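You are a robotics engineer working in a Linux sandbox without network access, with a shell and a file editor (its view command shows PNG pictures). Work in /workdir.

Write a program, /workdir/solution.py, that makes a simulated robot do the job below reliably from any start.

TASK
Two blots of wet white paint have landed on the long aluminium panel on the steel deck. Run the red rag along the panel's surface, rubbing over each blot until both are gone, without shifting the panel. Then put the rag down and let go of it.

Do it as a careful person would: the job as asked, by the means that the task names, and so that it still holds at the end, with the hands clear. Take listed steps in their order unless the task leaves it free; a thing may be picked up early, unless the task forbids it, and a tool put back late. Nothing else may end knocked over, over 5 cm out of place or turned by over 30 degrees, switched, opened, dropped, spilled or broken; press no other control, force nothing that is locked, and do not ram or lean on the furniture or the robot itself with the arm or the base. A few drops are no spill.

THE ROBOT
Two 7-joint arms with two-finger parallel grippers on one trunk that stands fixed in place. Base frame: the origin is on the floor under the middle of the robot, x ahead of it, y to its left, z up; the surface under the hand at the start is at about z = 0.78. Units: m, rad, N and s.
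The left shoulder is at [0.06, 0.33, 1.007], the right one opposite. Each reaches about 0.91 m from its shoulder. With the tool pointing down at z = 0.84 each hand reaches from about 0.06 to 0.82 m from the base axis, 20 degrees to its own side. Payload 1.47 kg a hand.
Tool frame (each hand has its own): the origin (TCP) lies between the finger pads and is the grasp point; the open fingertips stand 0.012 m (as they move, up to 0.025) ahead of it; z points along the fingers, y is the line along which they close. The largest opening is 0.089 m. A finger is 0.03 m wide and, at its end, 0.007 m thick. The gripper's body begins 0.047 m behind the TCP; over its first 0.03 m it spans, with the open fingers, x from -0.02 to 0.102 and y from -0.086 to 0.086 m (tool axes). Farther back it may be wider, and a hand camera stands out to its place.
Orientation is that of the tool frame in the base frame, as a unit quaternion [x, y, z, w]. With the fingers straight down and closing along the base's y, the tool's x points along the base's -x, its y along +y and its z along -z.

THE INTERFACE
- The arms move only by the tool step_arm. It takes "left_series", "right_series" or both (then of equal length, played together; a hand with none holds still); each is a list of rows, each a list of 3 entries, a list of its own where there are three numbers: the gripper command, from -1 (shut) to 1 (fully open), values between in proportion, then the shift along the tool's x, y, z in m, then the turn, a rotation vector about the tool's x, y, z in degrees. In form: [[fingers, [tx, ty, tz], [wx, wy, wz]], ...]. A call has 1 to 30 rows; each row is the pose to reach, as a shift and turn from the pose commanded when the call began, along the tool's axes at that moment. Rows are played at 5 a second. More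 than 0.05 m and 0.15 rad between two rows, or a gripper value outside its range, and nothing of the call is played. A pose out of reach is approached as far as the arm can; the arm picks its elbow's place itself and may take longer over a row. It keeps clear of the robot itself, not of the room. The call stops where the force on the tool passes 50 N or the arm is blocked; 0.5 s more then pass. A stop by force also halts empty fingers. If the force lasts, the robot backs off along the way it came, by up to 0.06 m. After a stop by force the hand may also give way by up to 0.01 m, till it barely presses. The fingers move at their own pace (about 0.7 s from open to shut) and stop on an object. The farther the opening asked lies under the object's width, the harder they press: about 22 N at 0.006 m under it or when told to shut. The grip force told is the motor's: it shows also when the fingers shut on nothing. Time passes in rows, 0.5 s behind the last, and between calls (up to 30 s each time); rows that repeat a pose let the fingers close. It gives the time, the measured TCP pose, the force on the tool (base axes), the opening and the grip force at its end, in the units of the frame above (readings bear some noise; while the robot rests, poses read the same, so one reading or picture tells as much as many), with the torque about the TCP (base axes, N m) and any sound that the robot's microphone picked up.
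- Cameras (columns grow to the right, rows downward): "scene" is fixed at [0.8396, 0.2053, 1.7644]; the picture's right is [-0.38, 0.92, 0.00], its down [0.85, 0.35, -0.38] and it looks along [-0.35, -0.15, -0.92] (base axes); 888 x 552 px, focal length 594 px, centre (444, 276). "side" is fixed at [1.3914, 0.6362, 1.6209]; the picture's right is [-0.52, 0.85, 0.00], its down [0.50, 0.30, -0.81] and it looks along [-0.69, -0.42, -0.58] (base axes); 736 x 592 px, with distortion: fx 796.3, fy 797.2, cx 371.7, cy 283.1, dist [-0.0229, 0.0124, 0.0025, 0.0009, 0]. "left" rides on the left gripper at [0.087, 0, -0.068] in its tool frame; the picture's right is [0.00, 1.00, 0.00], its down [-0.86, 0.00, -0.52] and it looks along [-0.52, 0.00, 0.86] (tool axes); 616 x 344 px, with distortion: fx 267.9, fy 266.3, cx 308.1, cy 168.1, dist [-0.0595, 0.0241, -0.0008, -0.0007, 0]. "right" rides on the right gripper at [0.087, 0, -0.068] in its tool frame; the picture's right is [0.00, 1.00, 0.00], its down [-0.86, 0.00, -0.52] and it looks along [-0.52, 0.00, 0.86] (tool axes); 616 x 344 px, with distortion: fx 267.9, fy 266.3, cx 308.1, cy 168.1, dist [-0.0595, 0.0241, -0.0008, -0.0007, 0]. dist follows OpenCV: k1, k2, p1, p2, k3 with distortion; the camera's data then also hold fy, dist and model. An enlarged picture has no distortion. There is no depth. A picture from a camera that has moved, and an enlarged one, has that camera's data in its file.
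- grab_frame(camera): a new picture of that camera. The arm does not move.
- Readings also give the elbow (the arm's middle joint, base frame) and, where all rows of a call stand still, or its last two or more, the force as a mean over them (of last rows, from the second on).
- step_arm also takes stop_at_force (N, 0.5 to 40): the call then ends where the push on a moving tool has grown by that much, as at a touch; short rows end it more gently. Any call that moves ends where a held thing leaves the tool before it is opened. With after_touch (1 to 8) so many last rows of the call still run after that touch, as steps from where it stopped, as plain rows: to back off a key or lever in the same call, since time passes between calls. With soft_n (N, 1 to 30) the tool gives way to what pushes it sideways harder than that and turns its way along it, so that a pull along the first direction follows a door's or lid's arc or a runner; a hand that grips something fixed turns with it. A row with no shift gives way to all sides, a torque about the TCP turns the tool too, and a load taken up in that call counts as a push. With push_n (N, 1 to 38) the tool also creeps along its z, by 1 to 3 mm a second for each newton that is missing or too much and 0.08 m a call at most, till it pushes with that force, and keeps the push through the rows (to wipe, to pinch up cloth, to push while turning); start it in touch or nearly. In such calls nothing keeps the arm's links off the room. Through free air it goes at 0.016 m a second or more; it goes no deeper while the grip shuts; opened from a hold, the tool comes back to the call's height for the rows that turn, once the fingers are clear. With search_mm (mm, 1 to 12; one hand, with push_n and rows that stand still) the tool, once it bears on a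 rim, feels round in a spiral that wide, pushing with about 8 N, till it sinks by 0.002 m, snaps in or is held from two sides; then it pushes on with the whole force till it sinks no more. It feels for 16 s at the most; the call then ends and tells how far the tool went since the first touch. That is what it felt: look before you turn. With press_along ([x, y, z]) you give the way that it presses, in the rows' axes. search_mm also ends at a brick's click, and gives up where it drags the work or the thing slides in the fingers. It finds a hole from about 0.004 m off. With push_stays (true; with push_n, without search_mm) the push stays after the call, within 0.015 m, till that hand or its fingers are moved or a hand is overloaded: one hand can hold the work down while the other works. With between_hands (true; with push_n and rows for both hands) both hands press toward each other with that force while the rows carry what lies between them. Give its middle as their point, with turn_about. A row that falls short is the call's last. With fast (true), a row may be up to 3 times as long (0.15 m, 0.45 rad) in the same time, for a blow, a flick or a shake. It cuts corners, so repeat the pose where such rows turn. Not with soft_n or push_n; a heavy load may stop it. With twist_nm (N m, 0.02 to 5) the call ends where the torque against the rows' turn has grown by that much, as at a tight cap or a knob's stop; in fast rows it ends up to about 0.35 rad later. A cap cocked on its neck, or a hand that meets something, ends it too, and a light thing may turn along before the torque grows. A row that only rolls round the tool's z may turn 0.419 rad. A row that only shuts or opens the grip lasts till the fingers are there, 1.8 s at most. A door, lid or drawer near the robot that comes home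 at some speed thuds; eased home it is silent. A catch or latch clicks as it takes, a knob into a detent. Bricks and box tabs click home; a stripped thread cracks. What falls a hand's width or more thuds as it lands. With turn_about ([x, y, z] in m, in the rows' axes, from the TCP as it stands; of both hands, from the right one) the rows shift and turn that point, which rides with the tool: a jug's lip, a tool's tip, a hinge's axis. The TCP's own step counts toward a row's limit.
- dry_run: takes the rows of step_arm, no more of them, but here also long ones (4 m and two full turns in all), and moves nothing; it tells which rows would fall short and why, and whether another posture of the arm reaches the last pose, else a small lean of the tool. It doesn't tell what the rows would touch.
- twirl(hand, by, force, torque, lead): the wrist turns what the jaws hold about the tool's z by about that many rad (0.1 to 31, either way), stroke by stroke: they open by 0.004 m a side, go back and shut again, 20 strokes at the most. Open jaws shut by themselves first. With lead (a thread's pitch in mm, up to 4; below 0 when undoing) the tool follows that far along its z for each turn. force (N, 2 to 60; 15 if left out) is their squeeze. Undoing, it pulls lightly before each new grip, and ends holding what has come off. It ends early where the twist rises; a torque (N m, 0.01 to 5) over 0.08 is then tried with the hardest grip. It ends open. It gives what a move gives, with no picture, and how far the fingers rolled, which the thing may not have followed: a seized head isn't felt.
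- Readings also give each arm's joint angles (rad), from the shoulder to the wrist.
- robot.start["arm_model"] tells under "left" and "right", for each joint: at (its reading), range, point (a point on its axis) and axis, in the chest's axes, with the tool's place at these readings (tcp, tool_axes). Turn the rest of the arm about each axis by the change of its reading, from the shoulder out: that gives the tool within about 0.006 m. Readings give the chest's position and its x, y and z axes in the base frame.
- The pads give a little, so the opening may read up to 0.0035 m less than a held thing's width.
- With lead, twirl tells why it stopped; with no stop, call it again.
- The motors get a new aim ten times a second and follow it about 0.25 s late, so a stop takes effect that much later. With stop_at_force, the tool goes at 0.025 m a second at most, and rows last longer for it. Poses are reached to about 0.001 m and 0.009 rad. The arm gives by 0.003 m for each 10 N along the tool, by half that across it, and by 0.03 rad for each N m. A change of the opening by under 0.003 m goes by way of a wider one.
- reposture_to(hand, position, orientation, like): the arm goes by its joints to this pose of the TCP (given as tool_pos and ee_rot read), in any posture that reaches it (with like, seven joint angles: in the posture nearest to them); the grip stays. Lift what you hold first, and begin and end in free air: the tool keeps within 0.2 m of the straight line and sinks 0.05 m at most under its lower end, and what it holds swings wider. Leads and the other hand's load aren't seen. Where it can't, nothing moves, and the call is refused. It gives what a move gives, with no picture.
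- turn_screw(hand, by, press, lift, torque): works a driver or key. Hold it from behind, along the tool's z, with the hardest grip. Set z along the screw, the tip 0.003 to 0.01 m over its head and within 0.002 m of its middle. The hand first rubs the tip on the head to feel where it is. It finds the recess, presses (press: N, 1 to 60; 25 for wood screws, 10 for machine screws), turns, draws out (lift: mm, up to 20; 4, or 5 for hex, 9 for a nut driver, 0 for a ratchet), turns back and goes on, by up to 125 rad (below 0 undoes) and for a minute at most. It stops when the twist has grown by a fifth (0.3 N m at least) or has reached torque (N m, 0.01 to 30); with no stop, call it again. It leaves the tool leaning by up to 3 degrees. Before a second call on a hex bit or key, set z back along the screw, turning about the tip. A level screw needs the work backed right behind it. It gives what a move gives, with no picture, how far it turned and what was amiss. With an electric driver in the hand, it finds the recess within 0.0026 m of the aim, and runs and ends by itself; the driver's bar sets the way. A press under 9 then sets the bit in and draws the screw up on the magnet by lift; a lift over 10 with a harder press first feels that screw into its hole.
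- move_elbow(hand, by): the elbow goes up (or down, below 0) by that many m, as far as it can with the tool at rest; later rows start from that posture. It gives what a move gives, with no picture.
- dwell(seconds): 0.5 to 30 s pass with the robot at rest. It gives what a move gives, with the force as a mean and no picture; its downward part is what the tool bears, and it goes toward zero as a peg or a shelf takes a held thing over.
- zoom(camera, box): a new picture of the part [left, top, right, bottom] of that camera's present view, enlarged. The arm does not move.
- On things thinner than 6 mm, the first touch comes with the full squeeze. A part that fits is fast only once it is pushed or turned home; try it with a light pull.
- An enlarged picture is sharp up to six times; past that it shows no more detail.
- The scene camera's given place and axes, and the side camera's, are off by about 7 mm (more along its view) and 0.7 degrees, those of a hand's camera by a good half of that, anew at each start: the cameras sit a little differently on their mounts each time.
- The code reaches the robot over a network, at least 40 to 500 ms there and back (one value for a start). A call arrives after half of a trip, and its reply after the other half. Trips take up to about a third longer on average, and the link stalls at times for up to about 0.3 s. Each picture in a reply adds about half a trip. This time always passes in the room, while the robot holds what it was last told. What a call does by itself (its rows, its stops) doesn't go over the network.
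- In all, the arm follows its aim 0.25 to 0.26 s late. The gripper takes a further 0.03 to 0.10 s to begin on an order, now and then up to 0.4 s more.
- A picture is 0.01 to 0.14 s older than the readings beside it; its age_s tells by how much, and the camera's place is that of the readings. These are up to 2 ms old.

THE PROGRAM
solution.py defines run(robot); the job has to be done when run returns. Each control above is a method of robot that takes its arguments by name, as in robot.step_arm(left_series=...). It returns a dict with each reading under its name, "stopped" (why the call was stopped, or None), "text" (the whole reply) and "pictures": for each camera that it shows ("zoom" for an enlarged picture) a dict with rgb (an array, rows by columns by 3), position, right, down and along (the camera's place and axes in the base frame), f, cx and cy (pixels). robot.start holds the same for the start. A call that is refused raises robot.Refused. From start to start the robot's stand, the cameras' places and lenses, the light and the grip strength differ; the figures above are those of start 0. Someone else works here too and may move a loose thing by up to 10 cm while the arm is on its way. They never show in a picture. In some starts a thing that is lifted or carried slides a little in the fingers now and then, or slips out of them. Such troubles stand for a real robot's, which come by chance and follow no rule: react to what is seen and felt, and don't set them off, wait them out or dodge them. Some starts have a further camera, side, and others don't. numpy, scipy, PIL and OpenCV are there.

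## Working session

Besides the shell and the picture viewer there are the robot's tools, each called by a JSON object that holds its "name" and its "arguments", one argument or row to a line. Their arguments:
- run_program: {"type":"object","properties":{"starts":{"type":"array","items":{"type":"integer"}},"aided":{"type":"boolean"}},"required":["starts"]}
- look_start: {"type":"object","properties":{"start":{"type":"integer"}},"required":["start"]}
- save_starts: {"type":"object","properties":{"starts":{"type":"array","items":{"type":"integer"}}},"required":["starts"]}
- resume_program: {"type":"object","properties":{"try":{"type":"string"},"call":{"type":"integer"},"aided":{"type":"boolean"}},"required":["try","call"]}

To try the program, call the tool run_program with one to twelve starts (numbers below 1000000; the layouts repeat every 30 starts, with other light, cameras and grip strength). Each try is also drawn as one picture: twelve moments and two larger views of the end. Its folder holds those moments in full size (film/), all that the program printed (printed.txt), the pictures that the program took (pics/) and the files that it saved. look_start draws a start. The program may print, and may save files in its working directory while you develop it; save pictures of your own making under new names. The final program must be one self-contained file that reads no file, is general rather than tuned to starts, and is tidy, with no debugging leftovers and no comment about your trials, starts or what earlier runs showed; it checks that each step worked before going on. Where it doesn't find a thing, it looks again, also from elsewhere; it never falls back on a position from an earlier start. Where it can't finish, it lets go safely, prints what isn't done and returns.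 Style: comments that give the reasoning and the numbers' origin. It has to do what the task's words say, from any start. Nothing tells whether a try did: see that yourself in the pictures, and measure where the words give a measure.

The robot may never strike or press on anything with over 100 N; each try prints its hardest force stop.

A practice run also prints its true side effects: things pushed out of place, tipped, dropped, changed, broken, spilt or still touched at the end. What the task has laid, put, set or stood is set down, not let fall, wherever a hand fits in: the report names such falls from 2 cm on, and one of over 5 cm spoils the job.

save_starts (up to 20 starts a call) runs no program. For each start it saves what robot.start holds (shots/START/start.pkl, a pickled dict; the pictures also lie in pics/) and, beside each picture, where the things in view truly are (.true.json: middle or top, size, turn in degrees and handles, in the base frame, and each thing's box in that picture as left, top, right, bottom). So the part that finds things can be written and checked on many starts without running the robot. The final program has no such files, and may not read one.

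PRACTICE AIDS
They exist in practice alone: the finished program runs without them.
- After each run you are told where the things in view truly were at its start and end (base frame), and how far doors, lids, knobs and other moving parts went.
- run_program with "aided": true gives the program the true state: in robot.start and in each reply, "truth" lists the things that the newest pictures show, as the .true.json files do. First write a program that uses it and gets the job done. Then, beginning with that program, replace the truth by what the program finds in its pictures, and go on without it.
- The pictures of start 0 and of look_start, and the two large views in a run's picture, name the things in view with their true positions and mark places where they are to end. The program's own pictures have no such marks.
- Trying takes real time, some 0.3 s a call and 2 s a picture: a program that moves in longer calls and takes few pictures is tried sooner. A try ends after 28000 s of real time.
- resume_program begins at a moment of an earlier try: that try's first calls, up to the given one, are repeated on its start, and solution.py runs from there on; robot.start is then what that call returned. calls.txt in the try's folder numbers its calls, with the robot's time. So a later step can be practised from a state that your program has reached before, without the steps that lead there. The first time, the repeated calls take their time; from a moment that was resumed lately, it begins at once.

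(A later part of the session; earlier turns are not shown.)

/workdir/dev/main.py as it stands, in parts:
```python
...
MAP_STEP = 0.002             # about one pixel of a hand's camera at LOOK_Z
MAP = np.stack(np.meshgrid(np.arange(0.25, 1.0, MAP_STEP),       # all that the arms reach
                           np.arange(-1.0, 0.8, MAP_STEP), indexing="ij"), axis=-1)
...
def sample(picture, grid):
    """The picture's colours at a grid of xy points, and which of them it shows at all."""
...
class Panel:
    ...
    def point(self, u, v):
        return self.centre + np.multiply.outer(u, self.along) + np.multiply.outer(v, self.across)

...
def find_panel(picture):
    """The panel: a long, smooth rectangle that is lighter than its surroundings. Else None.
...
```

```bash
cd /workdir && wc -l dev/main.py && cat dev/main.py
```

```text
640 dev/main.py
"""Wipe the wet paint off the aluminium panel with the red rag, then put the rag down.

The right hand's camera finds the panel and the paint. The right hand pinches the rag near
its middle, so that cloth lies under and around both fingertips; where it cannot reach that
far, the left hand first brings the rag over. It rubs to and fro along the panel with a light
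push, sets the rag down on the deck and looks again. What is left gets another round.

Everything of interest is flat, so pictures are resampled onto the plane of the panel's top
and measured there. Lengths are in m, angles in rad, forces in N.
"""
from dataclasses import dataclass

import cv2
import numpy as np
from scipy import ndimage
from scipy.spatial.transform import Rotation

DECK_Z = 0.78                # given with the task; every contact is felt for, not assumed
TOP_Z = DECK_Z + 0.003       # the panel and the flat rag are a few mm thick
HOVER_Z = DECK_Z + 0.12      # fingertips 0.1 m up: clear of a crumpled rag
RAG_LOOK_Z = DECK_Z + 0.28   # from here the whole rag fits in a hand's picture
LOOK_Z = DECK_Z + 0.34       # from here the whole panel does
REACH = 0.69                 # from the shoulder's axis, fingers down, up to HOVER_Z

OPEN, SHUT = 1.0, -1.0
BITE = 0.3                   # 0.058 m open: gathers a fold about as deep as the finger pads
EMPTY = 0.002                # a fold of rag keeps the fingers some 0.006 m apart
TOUCH = 3                    # well above the force reading's noise of about 0.5 N
PINCH_PUSH = 6               # enough for the fingertips to drag the cloth together
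WIPE_PUSH = 5                # drags with 1 to 2 N, far less than the panel's grip on the deck
CARRY = 0.045                # lifts the rag over the panel's edge and leaves it spread out

ROUNDS = 4                   # of wiping and looking again
GRASP_TRIES = 8              # looks and pinches to get the rag into the right hand
SLIP_TRIES = 5               # new grasps within one round

MAP_STEP = 0.002             # about one pixel of a hand's camera at LOOK_Z
MAP = np.stack(np.meshgrid(np.arange(0.25, 1.0, MAP_STEP),       # all that the arms reach
                           np.arange(-1.0, 0.8, MAP_STEP), indexing="ij"), axis=-1)


class Slipped(Exception):
    """The rag has left the fingers."""


class CannotGoOn(Exception):
    """A step failed and trying again did not help."""


# ------------------------------------------------------------------------------- seeing

def project(picture, points):
    """Pixel columns and rows of xy points at TOP_Z, with the lens's distortion."""
    heights = np.full(points.shape[:-1] + (1,), TOP_Z)
    ray = np.concatenate([points, heights], axis=-1) - picture["position"]
    depth = np.maximum(ray @ picture["along"], 1e-3)
    # 1.5 lies outside every picture; farther out the lens's polynomial could fold back in.
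    x = np.clip(ray @ picture["right"] / depth, -1.5, 1.5)
    y = np.clip(ray @ picture["down"] / depth, -1.5, 1.5)
    k1, k2, p1, p2, k3 = picture.get("dist", np.zeros(5))
    r2 = x * x + y * y
    radial = 1 + r2 * (k1 + r2 * (k2 + r2 * k3))
    x, y = (x * radial + 2 * p1 * x * y + p2 * (r2 + 2 * x * x),
            y * radial + 2 * p2 * x * y + p1 * (r2 + 2 * y * y))
    return picture["f"] * x + picture["cx"], picture.get("fy", picture["f"]) * y + picture["cy"]


def sample(picture, grid):
    """The picture's colours at a grid of xy points, and which of them it shows at all."""
    col, row = project(picture, grid)
    height, width = picture["rgb"].shape[:2]
    rgb = cv2.remap(picture["rgb"].astype(np.float32), col.astype(np.float32),
                    row.astype(np.float32), cv2.INTER_LINEAR, borderMode=cv2.BORDER_REPLICATE)
    return rgb, (col >= 1) & (col <= width - 2) & (row >= 1) & (row <= height - 2)


def is_red(rgb):
    """The rag has 2 to 3 times as much red as green or blue; rust and cork stay under 1.5."""
    return rgb[..., 0] > 1.7 * np.maximum(rgb[..., 1:].max(axis=-1), 25)


def lightness(rgb):
    """Log of green and blue: differences are contrasts, whatever the exposure; red is dark."""
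    return np.log(rgb[..., 1:].mean(axis=-1) + 10)


def find_rag(picture):
    """The rag as a mask on MAP: the largest red patch, if it has 40 cm2. Else None."""
    rgb, seen = sample(picture, MAP)
    labels, count = ndimage.label(ndimage.binary_opening(is_red(rgb) & seen, iterations=2))
    if count == 0:
        return None
    rag = labels == 1 + np.argmax(np.bincount(labels.ravel())[1:])
    return ndimage.binary_fill_holes(rag) if rag.sum() * MAP_STEP ** 2 > 0.004 else None


def rag_lies_at(picture, xy, radius):
    """Whether a disc about xy is covered with the rag."""
    rgb, seen = sample(picture, MAP)
    disc = seen & (np.linalg.norm(MAP - xy, axis=-1) < radius)
    return disc.any() and is_red(rgb)[disc].mean() > 0.9


@dataclass
class Panel:
    """A rectangle. From its middle, u runs along it to the left and v across it, ahead."""
    centre: np.ndarray
    along: np.ndarray
    length: float
    width: float
    whole: bool = False      # both ends were seen

    @property
    def across(self):
        return np.array([self.along[1], -self.along[0]])

    def point(self, u, v):
        return self.centre + np.multiply.outer(u, self.along) + np.multiply.outer(v, self.across)

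    def distance_outside(self, points):
        """How far points lie outside the outline; below 0 on the panel."""
        offset = points - self.centre
        return np.maximum(np.abs(offset @ self.along) - self.length / 2,
                          np.abs(offset @ self.across) - self.width / 2)


def trace_side(picture, middle, outward, span):
    """Follow the step from light panel to dark deck within 0.01 m of one side of a rectangle.

    Gives the share of the side that shows it, and how far out it lies at the middle and
    how that grows along the side (outward turned a quarter clockwise).
    """
    at = np.arange(-span / 2 + 0.01, span / 2 - 0.01, 0.004)
    out = np.arange(-13, 14) * 0.001
    tangent = np.array([outward[1], -outward[0]])
    rgb, seen = sample(picture, middle + at[:, None, None] * tangent + out[:, None] * outward)
    light = lightness(rgb)
    step = light[:, :-6] - light[:, 6:]
    # Even at its dullest the aluminium is a fifth lighter than the deck.
    found = (step.max(axis=1) > 0.12) & seen.all(axis=1)
    if found.sum() < 10:
        return 0.0, 0.0, 0.0
    at, offset = at[found], out[3:-3][step.argmax(axis=1)][found]
    slope = np.median((offset[len(at) // 2:][:len(at) // 2] - offset[:len(at) // 2])
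                      / (at[len(at) // 2:][:len(at) // 2] - at[:len(at) // 2]))
    return found.mean(), np.median(offset - slope * at), slope


def fit_to_edges(picture, rough):
    """Move a rough rectangle's sides onto the edges; also gives how much of them shows."""
    along, across = rough.along, rough.across
    sides = [trace_side(picture, rough.centre + outward * size / 2, outward, span)
             for outward, size, span in ((along, rough.length, rough.width),
                                         (-along, rough.length, rough.width),
                                         (across, rough.width, rough.length),
                                         (-across, rough.width, rough.length))]
    shown, (left, right, far, near), slopes = np.array(sides).T
    turned = along - across * slopes[2:].mean()
    panel = Panel(rough.centre + along * (left - right) / 2 + across * (far - near) / 2,
                  turned / np.linalg.norm(turned), rough.length + left + right,
                  rough.width + far + near, whole=bool(shown[:2].min() > 0.3))
    return panel, shown


def find_panel(picture):
    """The panel: a long, smooth rectangle that is lighter than its surroundings. Else None.

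    Its brightness changes too much with the glare for any threshold, so it is found as a
    patch without edges, at several limits to suit the camera's grain and sharpness.
    """
    rgb, seen = sample(picture, MAP)
    slope = ndimage.gaussian_gradient_magnitude(lightness(rgb), 1.2)
    best, best_score = None, 0
    for limit in (0.008, 0.012, 0.018, 0.027, 0.04):
        smooth = seen & (slope < limit) & ~is_red(rgb)
        labels, _ = ndimage.label(ndimage.binary_opening(smooth, iterations=2))
        areas = np.bincount(labels.ravel())[1:] * MAP_STEP ** 2
        for index in np.flatnonzero(areas > 0.04):      # well over a test plate's size
            centre, size, degrees = cv2.minAreaRect(MAP[labels == index + 1].astype(np.float32))
            fill = areas[index] / (size[0] * size[1])
            if max(size) < 2 * min(size) or min(size) < 0.1 or fill < 0.7:
                continue
            angle = np.radians(degrees + (90 if size[1] > size[0] else 0)) % np.pi
            # The blurred edge takes about 0.004 m from each side of the patch.
            rough = Panel(np.array(centre), np.array([np.cos(angle), np.sin(angle)]),
                          max(size) + 0.008, min(size) + 0.008)
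            panel, shown = fit_to_edges(picture, rough)
            if shown[2:].min() > 0.6 and fill * shown.mean() > best_score:
                best, best_score = panel, fill * shown.mean()
    return best


def outline_fit(picture, panel):
    """Shares of the panel's outline that lie on edges: left in place, and shifted at best.

    For the fixed camera: arms hide parts of the outline there, which lowers both alike.
    """
    shift, in_place = round(0.12 / MAP_STEP), round(0.03 / MAP_STEP)   # the latter: its error
    half_u, half_v = round(panel.length / 2 / MAP_STEP), round(panel.width / 2 / MAP_STEP)
    v, u = np.mgrid[-half_v - shift:half_v + shift + 1, -half_u - shift:half_u + shift + 1]
    rgb, seen = sample(picture, panel.point(u * MAP_STEP, v * MAP_STEP))
    hits = 0
    for axis in (0, 1):
        rise = ndimage.gaussian_filter1d(lightness(rgb), 1.5, axis=axis, order=1)
        for sign, index in ((1, 0), (-1, -1)):
            edges = ndimage.maximum_filter(seen & (sign * rise > 0.03), 5)
            side = np.zeros((2 * half_v + 1, 2 * half_u + 1), np.float32)
            np.moveaxis(side, axis, 0)[index] = 1
            hits = hits + cv2.matchTemplate(edges.astype(np.float32), side, cv2.TM_CCORR)
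    share = hits / (4 * (half_u + half_v + 1))
    near = slice(shift - in_place, shift + in_place + 1)
    return share[near, near].max(), share.max()


def find_paint(picture, panel, u_range):
    """Boxes [u low, u high, v low, v high] round the paint on a part of the panel.

    Reflections in the aluminium are as white as paint, but blurred. Paint has sharp edges,
    so detail of 1 to 3 mm tells them apart, for blots and single drops alike.
    """
    step = 0.0005
    half_v = panel.width / 2 - 0.012            # keeps the panel's own edge out
    v, u = np.meshgrid(np.arange(-half_v, half_v, step), np.arange(*u_range, step), indexing="ij")
    rgb, seen = sample(picture, panel.point(u, v))
    light = lightness(rgb)
    # Leave out the rag and the black fingers, with 0.012 m round them for their shadows.
    bare = ndimage.minimum_filter(seen & ~is_red(rgb) & (light > np.median(light) - 0.7), 49)
    if not bare.any():
        return []
    detail = np.abs(ndimage.gaussian_filter(light, 1.2) - ndimage.gaussian_filter(light, 5))
    # The median is two thirds of the grain's deviation, so this is 8 deviations at least.
    marks = bare & (detail > max(0.03, 12 * np.median(detail[bare])))
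    groups, count = ndimage.label(ndimage.maximum_filter(marks, 31))    # joins within 0.015 m
    spots = [marks & (groups == label) for label in range(1, count + 1)]
    return [np.array([u[spot].min(), u[spot].max(), v[spot].min(), v[spot].max()])
            for spot in spots if spot.sum() >= 6]       # a drop of 1.5 mm covers 7 cells


# ----------------------------------------------------------------------------- planning

def plan_strokes(panel, spots):
    """Strokes (u from, u to, v, m per row) that rub to and fro over all the spots.

    The rag shoves a ridge of paint ahead while it soaks it up, and leaves the rest where the
    stroke ends. So a stroke ends 0.04 m past the paint, and the next starts 0.05 m farther
    out and takes that rest back along the panel, with the rag's other side.
    """
    last_u, last_v = panel.length / 2 - 0.03, panel.width / 2 - 0.025   # fingers on the panel
    spots = sorted(spots, key=lambda spot: spot[2] + spot[3])
    strokes = []
    while spots:
        # The pressed cloth clears a band of some 0.05 m; spots in one band share strokes.
        band = np.array([spot for spot in spots if spot[2:].mean() < spots[0][2:].mean() + 0.03])
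        spots = spots[len(band):]
        (low, _, near, _), (_, high, _, far) = band.min(axis=0), band.max(axis=0)
        swing = np.clip((far - near) / 2 - 0.015, 0.012, 0.03)  # a finger is 0.03 m wide
        for count, side in enumerate((0, 1, -1, 0)):
            ends = (high + 0.09, low - 0.04) if count % 2 == 0 else (low - 0.09, high + 0.04)
            v = np.clip((near + far) / 2 + side * swing, -last_v, last_v)
            # The first stroke meets the bulk of the paint: 0.03 m/s lets it soak in.
            strokes.append((*np.clip(ends, -last_u, last_u), v, 0.008 if count else 0.006))
    return strokes


# ------------------------------------------------------------------------------- moving

def pointing_down(yaw):
    """Fingers down; at yaw 0 they close along y and the camera is on the robot's side."""
    return Rotation.from_euler("z", yaw) * Rotation.from_quat([0, 1, 0, 0])


class Hand:
    """One arm, moved by places in the base frame, with the fingers pointing down."""

    def __init__(self, robot, name, readings, work_yaw, parking):
        self.robot, self.name, self.readings = robot, name, readings
        self.work_yaw, self.parking = work_yaw, np.array(parking)
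        self.side = 1 if name == "left" else -1
        self.shoulder = np.array([0.06, 0.33 * self.side])
        self.start_joints = readings[name + "_joint angles"]
        self.grip = OPEN
        self.holding = False

    @property
    def position(self):
        return np.array(self.readings[self.name + "_tool_pos"])

    @property
    def rotation(self):
        return Rotation.from_quat(self.readings[self.name + "_ee_rot"])

    @property
    def yaw(self):
        """The wrist turns outward only, so yaw is counted within 180 degrees of that side."""
        x, y, _ = self.rotation.apply([-1, 0, 0])
        middle = self.side * np.pi / 2
        return (np.arctan2(y, x) - middle + np.pi) % (2 * np.pi) - np.pi + middle

    @property
    def has_cloth(self):
        return self.readings[self.name + "_width"] > EMPTY

    def reaches(self, points):
        return np.linalg.norm(points - self.shoulder, axis=-1) <= REACH

    def look(self):
        return self.robot.grab_frame(camera=self.name)["pictures"][self.name]

    def play(self, poses, **options):
< truncated lines 312-313 >
...= self.rotation.inv(), self.position
        rows = [[float(grip), to_tool.apply(position - origin).tolist(),
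                 np.degrees((to_tool * rotation).as_rotvec()).tolist()]
                for grip, position, rotation in poses]
        reply = self.robot.step_arm(**{self.name + "_series": rows}, **options)
        self.readings.update(reply)
        self.grip = poses[-1][0]
        if self.holding and not self.has_cloth:
            raise Slipped
        return reply["stopped"]

    def glide(self, xy, z, step, yaw=None, **options):
        """Go in a straight line, step m to a row; gives why it stopped, if it did."""
        start, start_yaw = self.position, self.yaw
        shift = np.append(xy, z) - start
        turn = 0 if yaw is None else yaw - start_yaw
        lean = (pointing_down(start_yaw).inv() * self.rotation).as_rotvec()
        count = int(max(np.linalg.norm(shift) / step,
                        (abs(turn) + np.linalg.norm(lean)) / 0.13)) + 1     # 0.15 is allowed
        poses = [(self.grip, start + shift * share,
                  pointing_down(start_yaw + turn * share) * Rotation.from_rotvec(lean * (1 - share)))
                 for share in np.arange(1, count + 1) / count]
        for first in range(0, count, 22):       # keeps one call's turn under 180 degrees
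            stopped = self.play(poses[first:first + 22], **options)
            if stopped:
                return stopped
        return None

    def move(self, xy, z, step=0.04, yaw=None):
        """Go through free air, and make sure that the hand got there."""
        for _ in range(2):
            stopped = self.glide(xy, z, step, yaw)
            if not stopped and np.linalg.norm(self.position - np.append(xy, z)) < 0.015:
                return
        raise CannotGoOn(f"the {self.name} hand did not get to {np.round(xy, 2)} "
                         f"({stopped or 'out of reach'})")

    def carry(self, xy):
        self.move(xy, self.position[2], 0.015)

    def rise(self, by):
        self.move(self.position[:2], self.position[2] + by, 0.015)

    def go_up_to(self, xy, z):
        """Take the empty hand, open, to a high place, as near to xy as it reaches there."""
        offset = xy - self.shoulder
        xy = self.shoulder + offset * min(1, 0.6 / np.linalg.norm(offset))
        # At yaw 0 the wrist joint ends where the arm points straight ahead; keep 0.22 from it.
        yaw = self.side * max(0, self.side * np.arctan2(offset[1], offset[0]) + 0.22)
        self.grip = OPEN
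        self.glide(xy, z, 0.04, yaw)
        # The elbow wanders from move to move; set it back before a joint reaches its end.
        if abs(self.readings[self.name + "_joint angles"][2] - self.start_joints[2]) > 0.8:
            try:
                self.readings.update(self.robot.reposture_to(
                    hand=self.name, position=[*map(float, xy), z], like=self.start_joints,
                    orientation=pointing_down(yaw).as_quat().tolist()))
            except self.robot.Refused:
                pass                            # nothing has moved, and the old posture serves

    def park(self):
        if np.linalg.norm(self.position - np.append(self.parking, LOOK_Z)) > 0.02:
            self.go_up_to(self.parking, LOOK_Z)

    def touch_down(self):
        """Sink till the fingertips bear on something within 0.04 m of the deck."""
        for _ in range(3):
            touched = self.glide(self.position[:2], DECK_Z, 0.005, stop_at_force=TOUCH)
            if touched and self.position[2] < DECK_Z + 0.065:   # they stand 0.025 m ahead
                return
        raise CannotGoOn(f"the {self.name} hand did not feel the surface where it should be")

    def pinch(self):
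        """From HOVER_Z, gather a fold of the cloth below and lift it. Tells whether it holds."""
        self.move(self.position[:2], DECK_Z + 0.06, 0.02)
        self.touch_down()
        # The fingertips move ahead as they shut; small steps let the push stay even.
        grips = [BITE, *np.linspace(BITE, SHUT, 5), SHUT]
        self.play([(grip, self.position, self.rotation) for grip in grips], push_n=PINCH_PUSH)
        self.rise(CARRY)
        self.holding = self.has_cloth
        if not self.holding:
            self.let_go()
        return self.holding

    def let_go(self):
        self.holding = False
        self.play([(BITE, self.position + [0, 0, 0.001], self.rotation)] * 2)
        self.move(self.position[:2], HOVER_Z, 0.02)

    def set_down(self, xy):
        self.carry(xy)
        self.touch_down()
        self.let_go()


# ------------------------------------------------------------------------------ the job

class Job:
    def __init__(self, robot):
        self.robot = robot
        readings = dict(robot.start)
        # The yaws keep each wrist joint off its end at work; half a turn does so along the
        # whole panel. A parked hand is 0.2 m to the side of where the other one works.
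        self.left = Hand(robot, "left", readings, work_yaw=0.4, parking=(0.40, 0.43))
        self.right = Hand(robot, "right", readings, work_yaw=-np.pi, parking=(0.42, -0.22))
        self.fixed_cameras = [name for name in ("scene", "side") if name in robot.start["pictures"]]
        self.panel = None
        self.rag = None
        self.undone = "the paint is not wiped off"

    def fixed_view(self, camera):
        return self.robot.grab_frame(camera=camera)["pictures"][camera]

    def views(self):
        """Pictures of the deck for a search: fixed cameras first, then hands sent to look."""
        for camera in self.fixed_cameras:
            yield self.fixed_view(camera)
        for hand, other in ((self.right, self.left), (self.left, self.right)):
            other.park()
            for xy in ((0.42, 0.25), (0.42, 0.0), (0.55, 0.1), (0.42, 0.5)):
                hand.go_up_to(np.array(xy) * [1, hand.side], LOOK_Z)
                yield hand.look()
        self.left.park()

    # ---- the panel and the paint

    def view_panel(self, u):
        """Look at the panel from u. From 0.165 m short of it the fingers just clear its far
        edge, and the camera looks at a slant, past the glare of the lamps above."""
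        self.left.park()
        self.right.go_up_to(self.panel.point(u, -0.165), LOOK_Z)
        return self.right.look()

    def measure_panel(self):
        """Measure the whole panel with the right hand's camera, which is the more exact.

        Tells whether it worked; a part that is seen leads to a better place for the next look.
        """
        for u in (0.1, 0.0, 0.2, -0.1):
            panel = find_panel(self.view_panel(u))
            self.panel = panel or self.panel
            if panel and panel.whole:
                return True
        return False

    def locate_panel(self):
        if self.panel and self.measure_panel():
            return
        for picture in self.views():
            self.panel = find_panel(picture)
            if self.panel and self.measure_panel():
                return
        raise CannotGoOn("the panel is not to be seen")

    def paint_on(self, u_range, seen_from):
        """The paint on a part of the panel, from a picture enlarged to some 0.6 mm a pixel."""
        picture = self.view_panel(seen_from)
        corners = self.panel.point(np.repeat(u_range, 2), np.array([-1, 1] * 2) * self.panel.width / 2)
        col, row = project(picture, corners)
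        height, width = picture["rgb"].shape[:2]
        box = [max(0, int(col.min()) - 4), max(0, int(row.min()) - 4),
               min(width, int(col.max()) + 5), min(height, int(row.max()) + 5)]
        enlarged = self.robot.zoom(camera="right", box=box)["pictures"]["zoom"]
        return find_paint(enlarged, self.panel, u_range)

    def survey(self, expected=0):
        """Find the panel and all paint on it; where spots are missing, from a second side too.

        Each half is seen first from its left end, where the panel is dullest.
        """
        self.locate_panel()
        end = self.panel.length / 2 - 0.018     # keeps the panel's own edge out
        right_half, left_half = (-end, 0.02), (-0.02, end)
        spots = self.paint_on(right_half, 0.1) + self.paint_on(left_half, end)
        if len(spots) < expected:
            spots += self.paint_on(left_half, 0.0) + self.paint_on(right_half, -0.2)
        return spots

    def panel_has_moved(self):
        """Whether the fixed camera shows the panel somewhere else than it was measured."""
        in_place, at_best = outline_fit(self.fixed_view("scene"), self.panel)
        # A shift along the panel loses its ends, a good tenth of the outline each; a turn
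        # loses nearly all of it at any shift.
        return in_place < 0.88 * at_best or in_place < 0.3

    def beside_panel(self, gap):
        """A place on the deck, gap beyond the panel's left end, that the right hand reaches."""
        u, v = np.meshgrid(self.panel.length / 2 + gap - np.arange(0, 0.1, 0.005),
                           -np.arange(0, 0.1, 0.005), indexing="ij")
        places = self.panel.point(u.ravel(), v.ravel())
        return places[np.argmax(self.right.reaches(places))]

    # ---- the rag

    def search_rag(self):
        for picture in self.views():
            self.rag = find_rag(picture)
            if self.rag is not None:
                return
        raise CannotGoOn("the rag is not to be seen")

    def pinch_place(self, hand):
        """Where this hand should pinch, and how much cloth lies round there. Else None.

        The place is at least 0.8 times as far from the hem as the best one for either hand.
        It keeps 0.045 m from the panel's edge, where a closing finger would shove the panel.
        """
        depth = ndimage.distance_transform_edt(self.rag) * MAP_STEP
        depth *= self.left.reaches(MAP) | self.right.reaches(MAP)
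        depth *= np.abs(self.panel.distance_outside(MAP)) > 0.045
        good = hand.reaches(MAP) & (depth >= max(0.8 * depth.max(), 0.01))
        if not good.any():
            return None
        best = np.argmin(np.linalg.norm(MAP[good] - self.beside_panel(0.07), axis=1))
        return MAP[good][best], depth[good][best]

    def pick_up(self, hand):
        """One try at the rag with this hand. Tells whether it now holds it."""
        (self.right if hand is self.left else self.left).park()
        hand.go_up_to(MAP[self.rag].mean(axis=0) - [0.12, 0], RAG_LOOK_Z)
        self.rag = find_rag(hand.look())
        place = None if self.rag is None else self.pinch_place(hand)
        if place is None:
            return False
        xy, depth = place
        self.rag = None                         # from here on it has to be looked for anew
        hand.grip = BITE
        hand.move(xy, HOVER_Z, yaw=hand.work_yaw)
        # Someone may have moved it meanwhile. The fingers hide what is over 0.06 m away.
        return rag_lies_at(hand.look(), xy, min(0.06, 0.6 * depth)) and hand.pinch()

    def shift_rag(self, xy):
        """One try at bringing the rag to xy with the left hand."""
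        try:
            if self.pick_up(self.left):
                self.left.set_down(xy)
        except Slipped:
            self.left.let_go()
        self.left.park()

    def take_rag(self):
        """Get the rag into the right hand."""
        for _ in range(GRASP_TRIES):
            if self.rag is None:
                self.search_rag()
            if self.pinch_place(self.right) is None:
                self.shift_rag(self.beside_panel(0.07))
            elif self.pick_up(self.right):
                return
        raise CannotGoOn("the rag could not be picked up")

    # ---- wiping

    def stroke(self, u_from, u_to, v, step):
        hand = self.right
        hand.carry(self.panel.point(u_from, v))
        hand.touch_down()
        stopped = hand.glide(self.panel.point(u_to, v), hand.position[2], step, push_n=WIPE_PUSH)
        hand.rise(0.03)
        return stopped

    def wipe(self, strokes, watch_panel):
        """Take the rag, make the strokes and put it down beside the panel.

        After a slip the rag is taken up where it lies and the broken stroke is made again.
        If the panel is no longer where it was, the strokes are left to the next round.
        """
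        for _ in range(SLIP_TRIES):
            try:
                self.take_rag()
                if watch_panel and self.panel_has_moved():
                    self.right.set_down(self.right.position[:2])
                    return
                while strokes:
                    if self.stroke(*strokes[0]):
                        strokes.clear()         # something is in the way: look again first
                    del strokes[:1]
                self.right.set_down(self.beside_panel(0.13))    # half the rag's width
                return
            except Slipped:
                self.right.let_go()
        raise CannotGoOn("the rag keeps slipping out of the fingers")

    def rag_is_on_panel(self):
        """Whether more than a corner (10 cm2) of the rag lies on the panel."""
        self.search_rag()
        covered = self.rag & (self.panel.distance_outside(MAP) < -0.01)
        return covered.sum() * MAP_STEP ** 2 > 0.001

    def do(self):
        spots = self.survey(expected=2)
        if not spots and not self.rag_is_on_panel():
            raise CannotGoOn("no paint is to be seen on the panel")
        for count in range(ROUNDS):
            self.rag = None
            if spots:
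                # In the last rounds a doubt of the fixed camera no longer holds up the work.
                self.wipe(plan_strokes(self.panel, spots), watch_panel=count < ROUNDS - 2)
            else:
                self.search_rag()
                self.shift_rag(self.panel.point(self.panel.length / 2 + 0.17, 0))
            spots = self.survey()
            self.undone = ("some paint is still on the panel" if spots else
                           "the rag lies partly on the panel" if self.rag_is_on_panel() else None)
            if not self.undone:
                return
        raise CannotGoOn(f"{ROUNDS} rounds were not enough")

    def leave_safely(self):
        """Lower what a hand still holds till it rests, open, and lift both hands clear."""
        for hand in (self.left, self.right):
            holding, hand.holding = hand.holding, False
            try:
                if holding:
                    hand.glide(hand.position[:2], DECK_Z, 0.005, stop_at_force=TOUCH)
                if holding or hand.position[2] < HOVER_Z - 0.01:
                    hand.let_go()
            except (CannotGoOn, self.robot.Refused) as error:
                print(f"The {hand.name} hand may not be clear: {error}")


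def run(robot):
    job = Job(robot)
    try:
        job.do()
        print("Done: no paint is left to be seen, and the rag lies beside the panel.")
    except (CannotGoOn, robot.Refused) as error:
        job.leave_safely()
        print(f"Not done: {job.undone}, because {error}.")
```

```bash
cd /workdir && cat dev/log.py && cat dev/t2.py && cat dev/lib.py && cat dev/mont.py && ls runs shots
```

```text
# ---- development wrapper ----
import pickle as _pk
class _Log:
    def __init__(s, robot):
        s._r = robot; s.start = robot.start; s.Refused = robot.Refused; s.n = 0
    def __getattr__(s, name):
        f = getattr(s._r, name)
        def call(**kw):
            r = f(**kw); s.n += 1
            if name == 'step_arm':
                h = 'left' if 'left_series' in kw else 'right'
                o = {k: v for k, v in kw.items() if 'series' not in k}
                print(f"#{s.n} t={r['time']} {h[0]} n={len(kw[h+'_series'])} {o} p={r[h+'_tool_pos']} F={r[h+'_force']} w={r[h+'_width']} ff={r[h+'_finger_force']} {str(r['stopped'] or '')[:110]} {[l for l in r['text'].split(chr(10)) if not l.startswith(('time','left_','right_','chest','left joints','right joints','stopped'))] or ''}")
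            else:
                print(f"#{s.n} {name} {kw}")
            return r
        return call
_run = run
def run(robot):
    _run(_Log(robot))
import sys,pickle,json,time,glob
sys.path.insert(0,'dev')
from main import *
import main
from lib import load_pic
for s in range(20):
    d=pickle.load(open(f'shots/{s}/start.pkl','rb'))
    T={t['name']:t for t in json.load(open(f'shots/{s}/pics/000_scene.true.json'))['things']}
    line=f'{s:2d}'
    c=np.array(T["aluminium sheet"]["centre"][:2])
    for cam in ('scene','right','side'):
        P=find_panel(d['pictures'][cam])
        if P is None: line+=f' | {cam} none'+' '*24
        else: line+=f' | {cam} {np.round((P.centre-c)*1000).astype(int)} {P.length*1000:.0f}x{P.width*1000:.0f} {np.degrees(np.arctan2(P.along[0],P.along[1])):.1f} {"W" if P.whole else "-"}'
    def fit(dx,dy,a): 
        r=outline_fit(d['pictures']['scene'],Panel(c+[dx,dy],np.array([np.sin(a),np.cos(a)]),0.672,0.192)); return f'{r[0]:.2f}/{r[1]:.2f}'
    print(line,'|',fit(0,0,0),fit(0,0.06,0),fit(0,-0.06,0),fit(0.06,0,0),fit(0,0,0.2))
for f in sorted(glob.glob('runs/007*/views.pkl')):
    for v in pickle.load(open(f,'rb')):
        P=Panel(**v['panel']); ur=np.clip(v['u_range'],-P.length/2+0.018,P.length/2-0.018)
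        print(f[5:15],v['round'],round(v['station'],1),np.round(np.array(find_paint(v['pic'],P,ur))*1000).astype(int).tolist())
import numpy as np, cv2, json, pickle
def load_pic(path):
    d=json.load(open(path.replace('.png','.json')))
    d={k:(np.array(v,float) if isinstance(v,list) else v) for k,v in d.items()}
    d['rgb']=cv2.imread(path)[:,:,::-1].copy()
    return d
def project(pic,P):
    d=P-pic['position']
    z=d@pic['along']; zz=np.maximum(z,1e-3)
    x=d@pic['right']/zz; y=d@pic['down']/zz
    r2=x*x+y*y
    if pic.get('dist') is not None:
        k1,k2,p1,p2,k3=pic['dist']
        g=1+r2*(k1+r2*(k2+r2*k3))
        x,y=x*g+2*p1*x*y+p2*(r2+2*x*x), y*g+p1*(r2+2*y*y)+2*p2*x*y
    u=pic['f']*x+pic['cx']; v=pic.get('fy',pic['f'])*y+pic['cy']
    bad=(z<0.02)|(r2>4)
    return np.where(bad,-99,u),np.where(bad,-99,v)
def plan(pic,xr,yr,z=0.783,res=0.001):
    xs=np.arange(xr[0],xr[1],res); ys=np.arange(yr[0],yr[1],res)
    X,Y=np.meshgrid(xs,ys,indexing='ij')
    u,v=project(pic,np.stack([X,Y,np.full_like(X,z)],-1))
    return cv2.remap(pic['rgb'],u.astype(np.float32),v.astype(np.float32),cv2.INTER_LINEAR)
import sys,glob,cv2,numpy as np,os
def mont(files,out='v.png',w=560,cols=3):
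    ims=[]
    for f in files:
        im=cv2.imread(f); h=int(w*0.7)
        s=min(w/im.shape[1],h/im.shape[0]); im=cv2.resize(im,None,fx=s,fy=s,interpolation=cv2.INTER_AREA)
        c=np.zeros((h,w,3),np.uint8); c[:im.shape[0],:im.shape[1]]=im[:h,:w]
        cv2.putText(c,os.path.basename(f)[:-4],(5,18),0,0.55,(0,255,255),2); ims.append(c)
    while len(ims)%cols: ims.append(np.zeros_like(ims[0]))
    cv2.imwrite(out,np.vstack([np.hstack(ims[i:i+cols]) for i in range(0,len(ims),cols)]))
if __name__=='__main__':
    d=sys.argv[1]
    files=[f for f in sorted(glob.glob(d+'/pics/*.png')) if not os.path.basename(f).startswith('000')]
    mont(files,w=int(sys.argv[2]) if len(sys.argv)>2 else 480,cols=int(sys.argv[3]) if len(sys.argv)>3 else 4)
runs:
002_start0
003_start0
004_start0
005_start0
006_start0
007_start2
007_start3
007_start5
007_start8
008_start0

shots:
0
1
10
11
12
13
14
15
16
17
18
19
2
3
4
5
6
7
8
9
```

```bash
cd /workdir && sed -n 305,325p dev/main.py && python3 dev/t2.py 2>&1 | head -24
```

```text
    def look(self):
        return self.robot.grab_frame(camera=self.name)["pictures"][self.name]

    def play(self, poses, **options):
        """Play poses (grip, position, rotation) as one call; gives why it stopped, if it did."""
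        to_tool, origin = self.rotation.inv(), self.position
        rows = [[float(grip), to_tool.apply(position - origin).tolist(),
                 np.degrees((to_tool * rotation).as_rotvec()).tolist()]
                for grip, position, rotation in poses]
        reply = self.robot.step_arm(**{self.name + "_series": rows}, **options)
        self.readings.update(reply)
        self.grip = poses[-1][0]
        if self.holding and not self.has_cloth:
            raise Slipped
        return reply["stopped"]

    def glide(self, xy, z, step, yaw=None, **options):
        """Go in a straight line, step m to a row; gives why it stopped, if it did."""
        start, start_yaw = self.position, self.yaw
        shift = np.append(xy, z) - start
 0 | scene [5 2] 673x191 0.5 W | right [0 0] 674x194 0.1 - | side [-4  5] 674x191 0.5 W | 1.00/1.00 0.76/1.00 0.75/1.00 0.59/1.00 0.32/0.40
 1 | scene none                         | right [ -3 135] 387x186 0.0 W | side [-1  9] 649x193 -0.3 - | 0.81/0.81 0.66/0.81 0.56/0.81 0.61/0.81 0.35/0.40
 2 | scene [-15 -16] 674x192 -0.6 W | right [ 2 12] 669x192 -0.3 W | side [ 0 -4] 671x191 -0.1 W | 1.00/1.00 0.73/1.00 0.77/1.00 0.53/1.00 0.32/0.37
 3 | scene [  8 -11] 674x192 -0.4 - | right [1 0] 673x192 -0.2 - | side [ 0 39] 593x189 -0.4 - | 0.88/0.88 0.73/0.88 0.73/0.88 0.52/0.88 0.26/0.35
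 4 | scene [-7 -4] 669x189 0.3 W | right [ 0 -1] 678x193 0.1 W | side [ -6 -22] 686x195 -0.1 W | 1.00/1.00 0.74/1.00 0.75/1.00 0.48/1.00 0.35/0.41
 5 | scene none                         | right [0 5] 666x190 -0.2 W | side [-5 16] 655x191 -0.3 - | 0.80/0.80 0.60/0.80 0.70/0.80 0.28/0.80 0.34/0.36
 6 | scene [-14 -10] 679x193 -0.9 W | right [0 2] 672x191 -0.2 W | side [-14  -6] 676x193 0.0 W | 0.90/0.90 0.64/0.90 0.66/0.90 0.55/0.90 0.40/0.41
 7 | scene [ -6 -11] 673x191 0.1 W | right [-3 19] 625x186 0.5 - | side [  1 105] 482x190 -0.1 - | 0.89/0.89 0.62/0.89 0.65/0.89 0.59/0.89 0.31/0.43
 8 | scene [ 2 -6] 678x193 -0.2 W | right [-6  2] 660x186 0.3 W | side [-3 75] 513x190 -0.1 - | 1.00/1.00 0.74/1.00 0.76/1.00 0.59/1.00 0.32/0.41
 9 | scene [7 4] 665x190 0.4 W | right [ 7 -2] 680x196 0.5 W | side none                         | 1.00/1.00 0.75/1.00 0.74/1.00 0.60/1.00 0.35/0.41
10 | scene [15 69] 522x190 0.2 W | right none                         | side [3 0] 668x190 0.2 - | 0.78/0.78 0.65/0.78 0.65/0.78 0.53/0.78 0.30/0.39
11 | scene [ 1 -4] 671x190 0.2 W | right [ 0 -2] 661x188 0.0 W | side [ 6 13] 664x189 -0.3 W | 1.00/1.00 0.75/1.00 0.75/1.00 0.61/1.00 0.33/0.41
12 | scene [  2 -10] 675x192 0.4 W | right [-2 -2] 684x193 0.2 - | side [-4 -5] 675x192 0.2 W | 0.86/0.86 0.60/0.86 0.62/0.86 0.61/0.86 0.30/0.44
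13 | scene [-5 10] 667x188 0.5 - | right [0 1] 669x191 -0.2 W | side [  4 -18] 687x192 0.4 W | 0.99/0.99 0.84/0.99 0.74/0.99 0.62/0.99 0.34/0.41
14 | scene [0 2] 657x192 -0.4 - | right [ 2 24] 616x188 -0.3 - | side [20 14] 662x189 -0.6 W | 0.87/0.87 0.74/0.87 0.73/0.87 0.47/0.87 0.27/0.36
15 | scene [-5 10] 661x189 0.8 W | right [1 4] 677x194 0.1 W | side [ 1 27] 602x191 0.0 - | 1.00/1.00 0.79/1.00 0.75/1.00 0.61/1.00 0.37/0.44
16 | scene [7 5] 671x192 -0.2 - | right [0 4] 676x192 -0.1 W | side [-2 78] 507x192 0.1 - | 0.75/0.75 0.64/0.75 0.59/0.75 0.57/0.75 0.26/0.40
17 | scene none                         | right [ 5 -8] 674x191 -0.2 W | side [ 1 19] 649x192 0.2 - | 0.84/0.84 0.60/0.84 0.61/0.84 0.61/0.84 0.32/0.43
18 | scene [ 14 -14] 679x192 -0.7 W | right [ 2 -4] 676x192 -0.5 W | side [-6 19] 607x194 0.7 - | 1.00/1.00 0.74/1.00 0.77/1.00 0.37/1.00 0.26/0.41
19 | scene none                         | right [ 2 -1] 689x195 -0.1 W | side [ 4 -4] 676x190 0.1 W | 0.71/0.71 0.61/0.71 0.57/0.71 0.32/0.71 0.24/0.29
007_start2 0 0 [[-79, -26, -19, 21]]
007_start2 0 0 [[152, 206, -20, 21]]
007_start2 0 -0.3 [[-77, -23, -22, 19]]
007_start2 0 0.3 [[144, 210, -26, 30], [-20, -17, -12, 18]]
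```

View /workdir/start0/pics/000_scene.png

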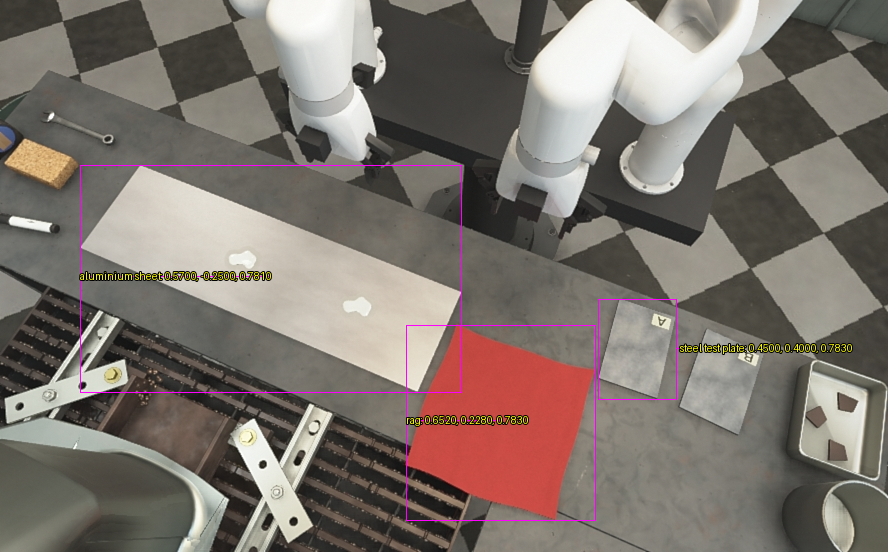

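```bash
cd /workdir && cat > dev/t3.py <<'E'
import sys,pickle,json
sys.path.insert(0,'dev')
from main import *
import main
ims=[]
for s,cam in ((1,'right'),(10,'scene'),(10,'right'),(1,'scene'),(5,'scene'),(17,'scene')):
    d=pickle.load(open(f'shots/{s}/start.pkl','rb'))
    pic=d['pictures'][cam]
    rgb,seen=sample(pic,MAP)
    im=(rgb*seen[...,None]).astype(np.uint8)[:,:,::-1].copy()
    P=find_panel(pic)
    if P is not None:
        pts=P.point(np.array([-1,1,1,-1])*P.length/2,np.array([-1,-1,1,1])*P.width/2)
        px=((pts-MAP[0,0])/MAP_STEP)[:,::-1].astype(np.int32)
        cv2.polylines(im,[px],True,(0,255,0),1)
    im=im[:300,100:800]
    cv2.putText(im,f'{s} {cam}',(5,18),0,0.6,(0,255,255),2)
    ims.append(im)
cv2.imwrite('v.png',np.vstack([np.hstack(ims[i:i+2]) for i in range(0,6,2)]))
E
python3 dev/t3.py
```

```text
(no output)
```

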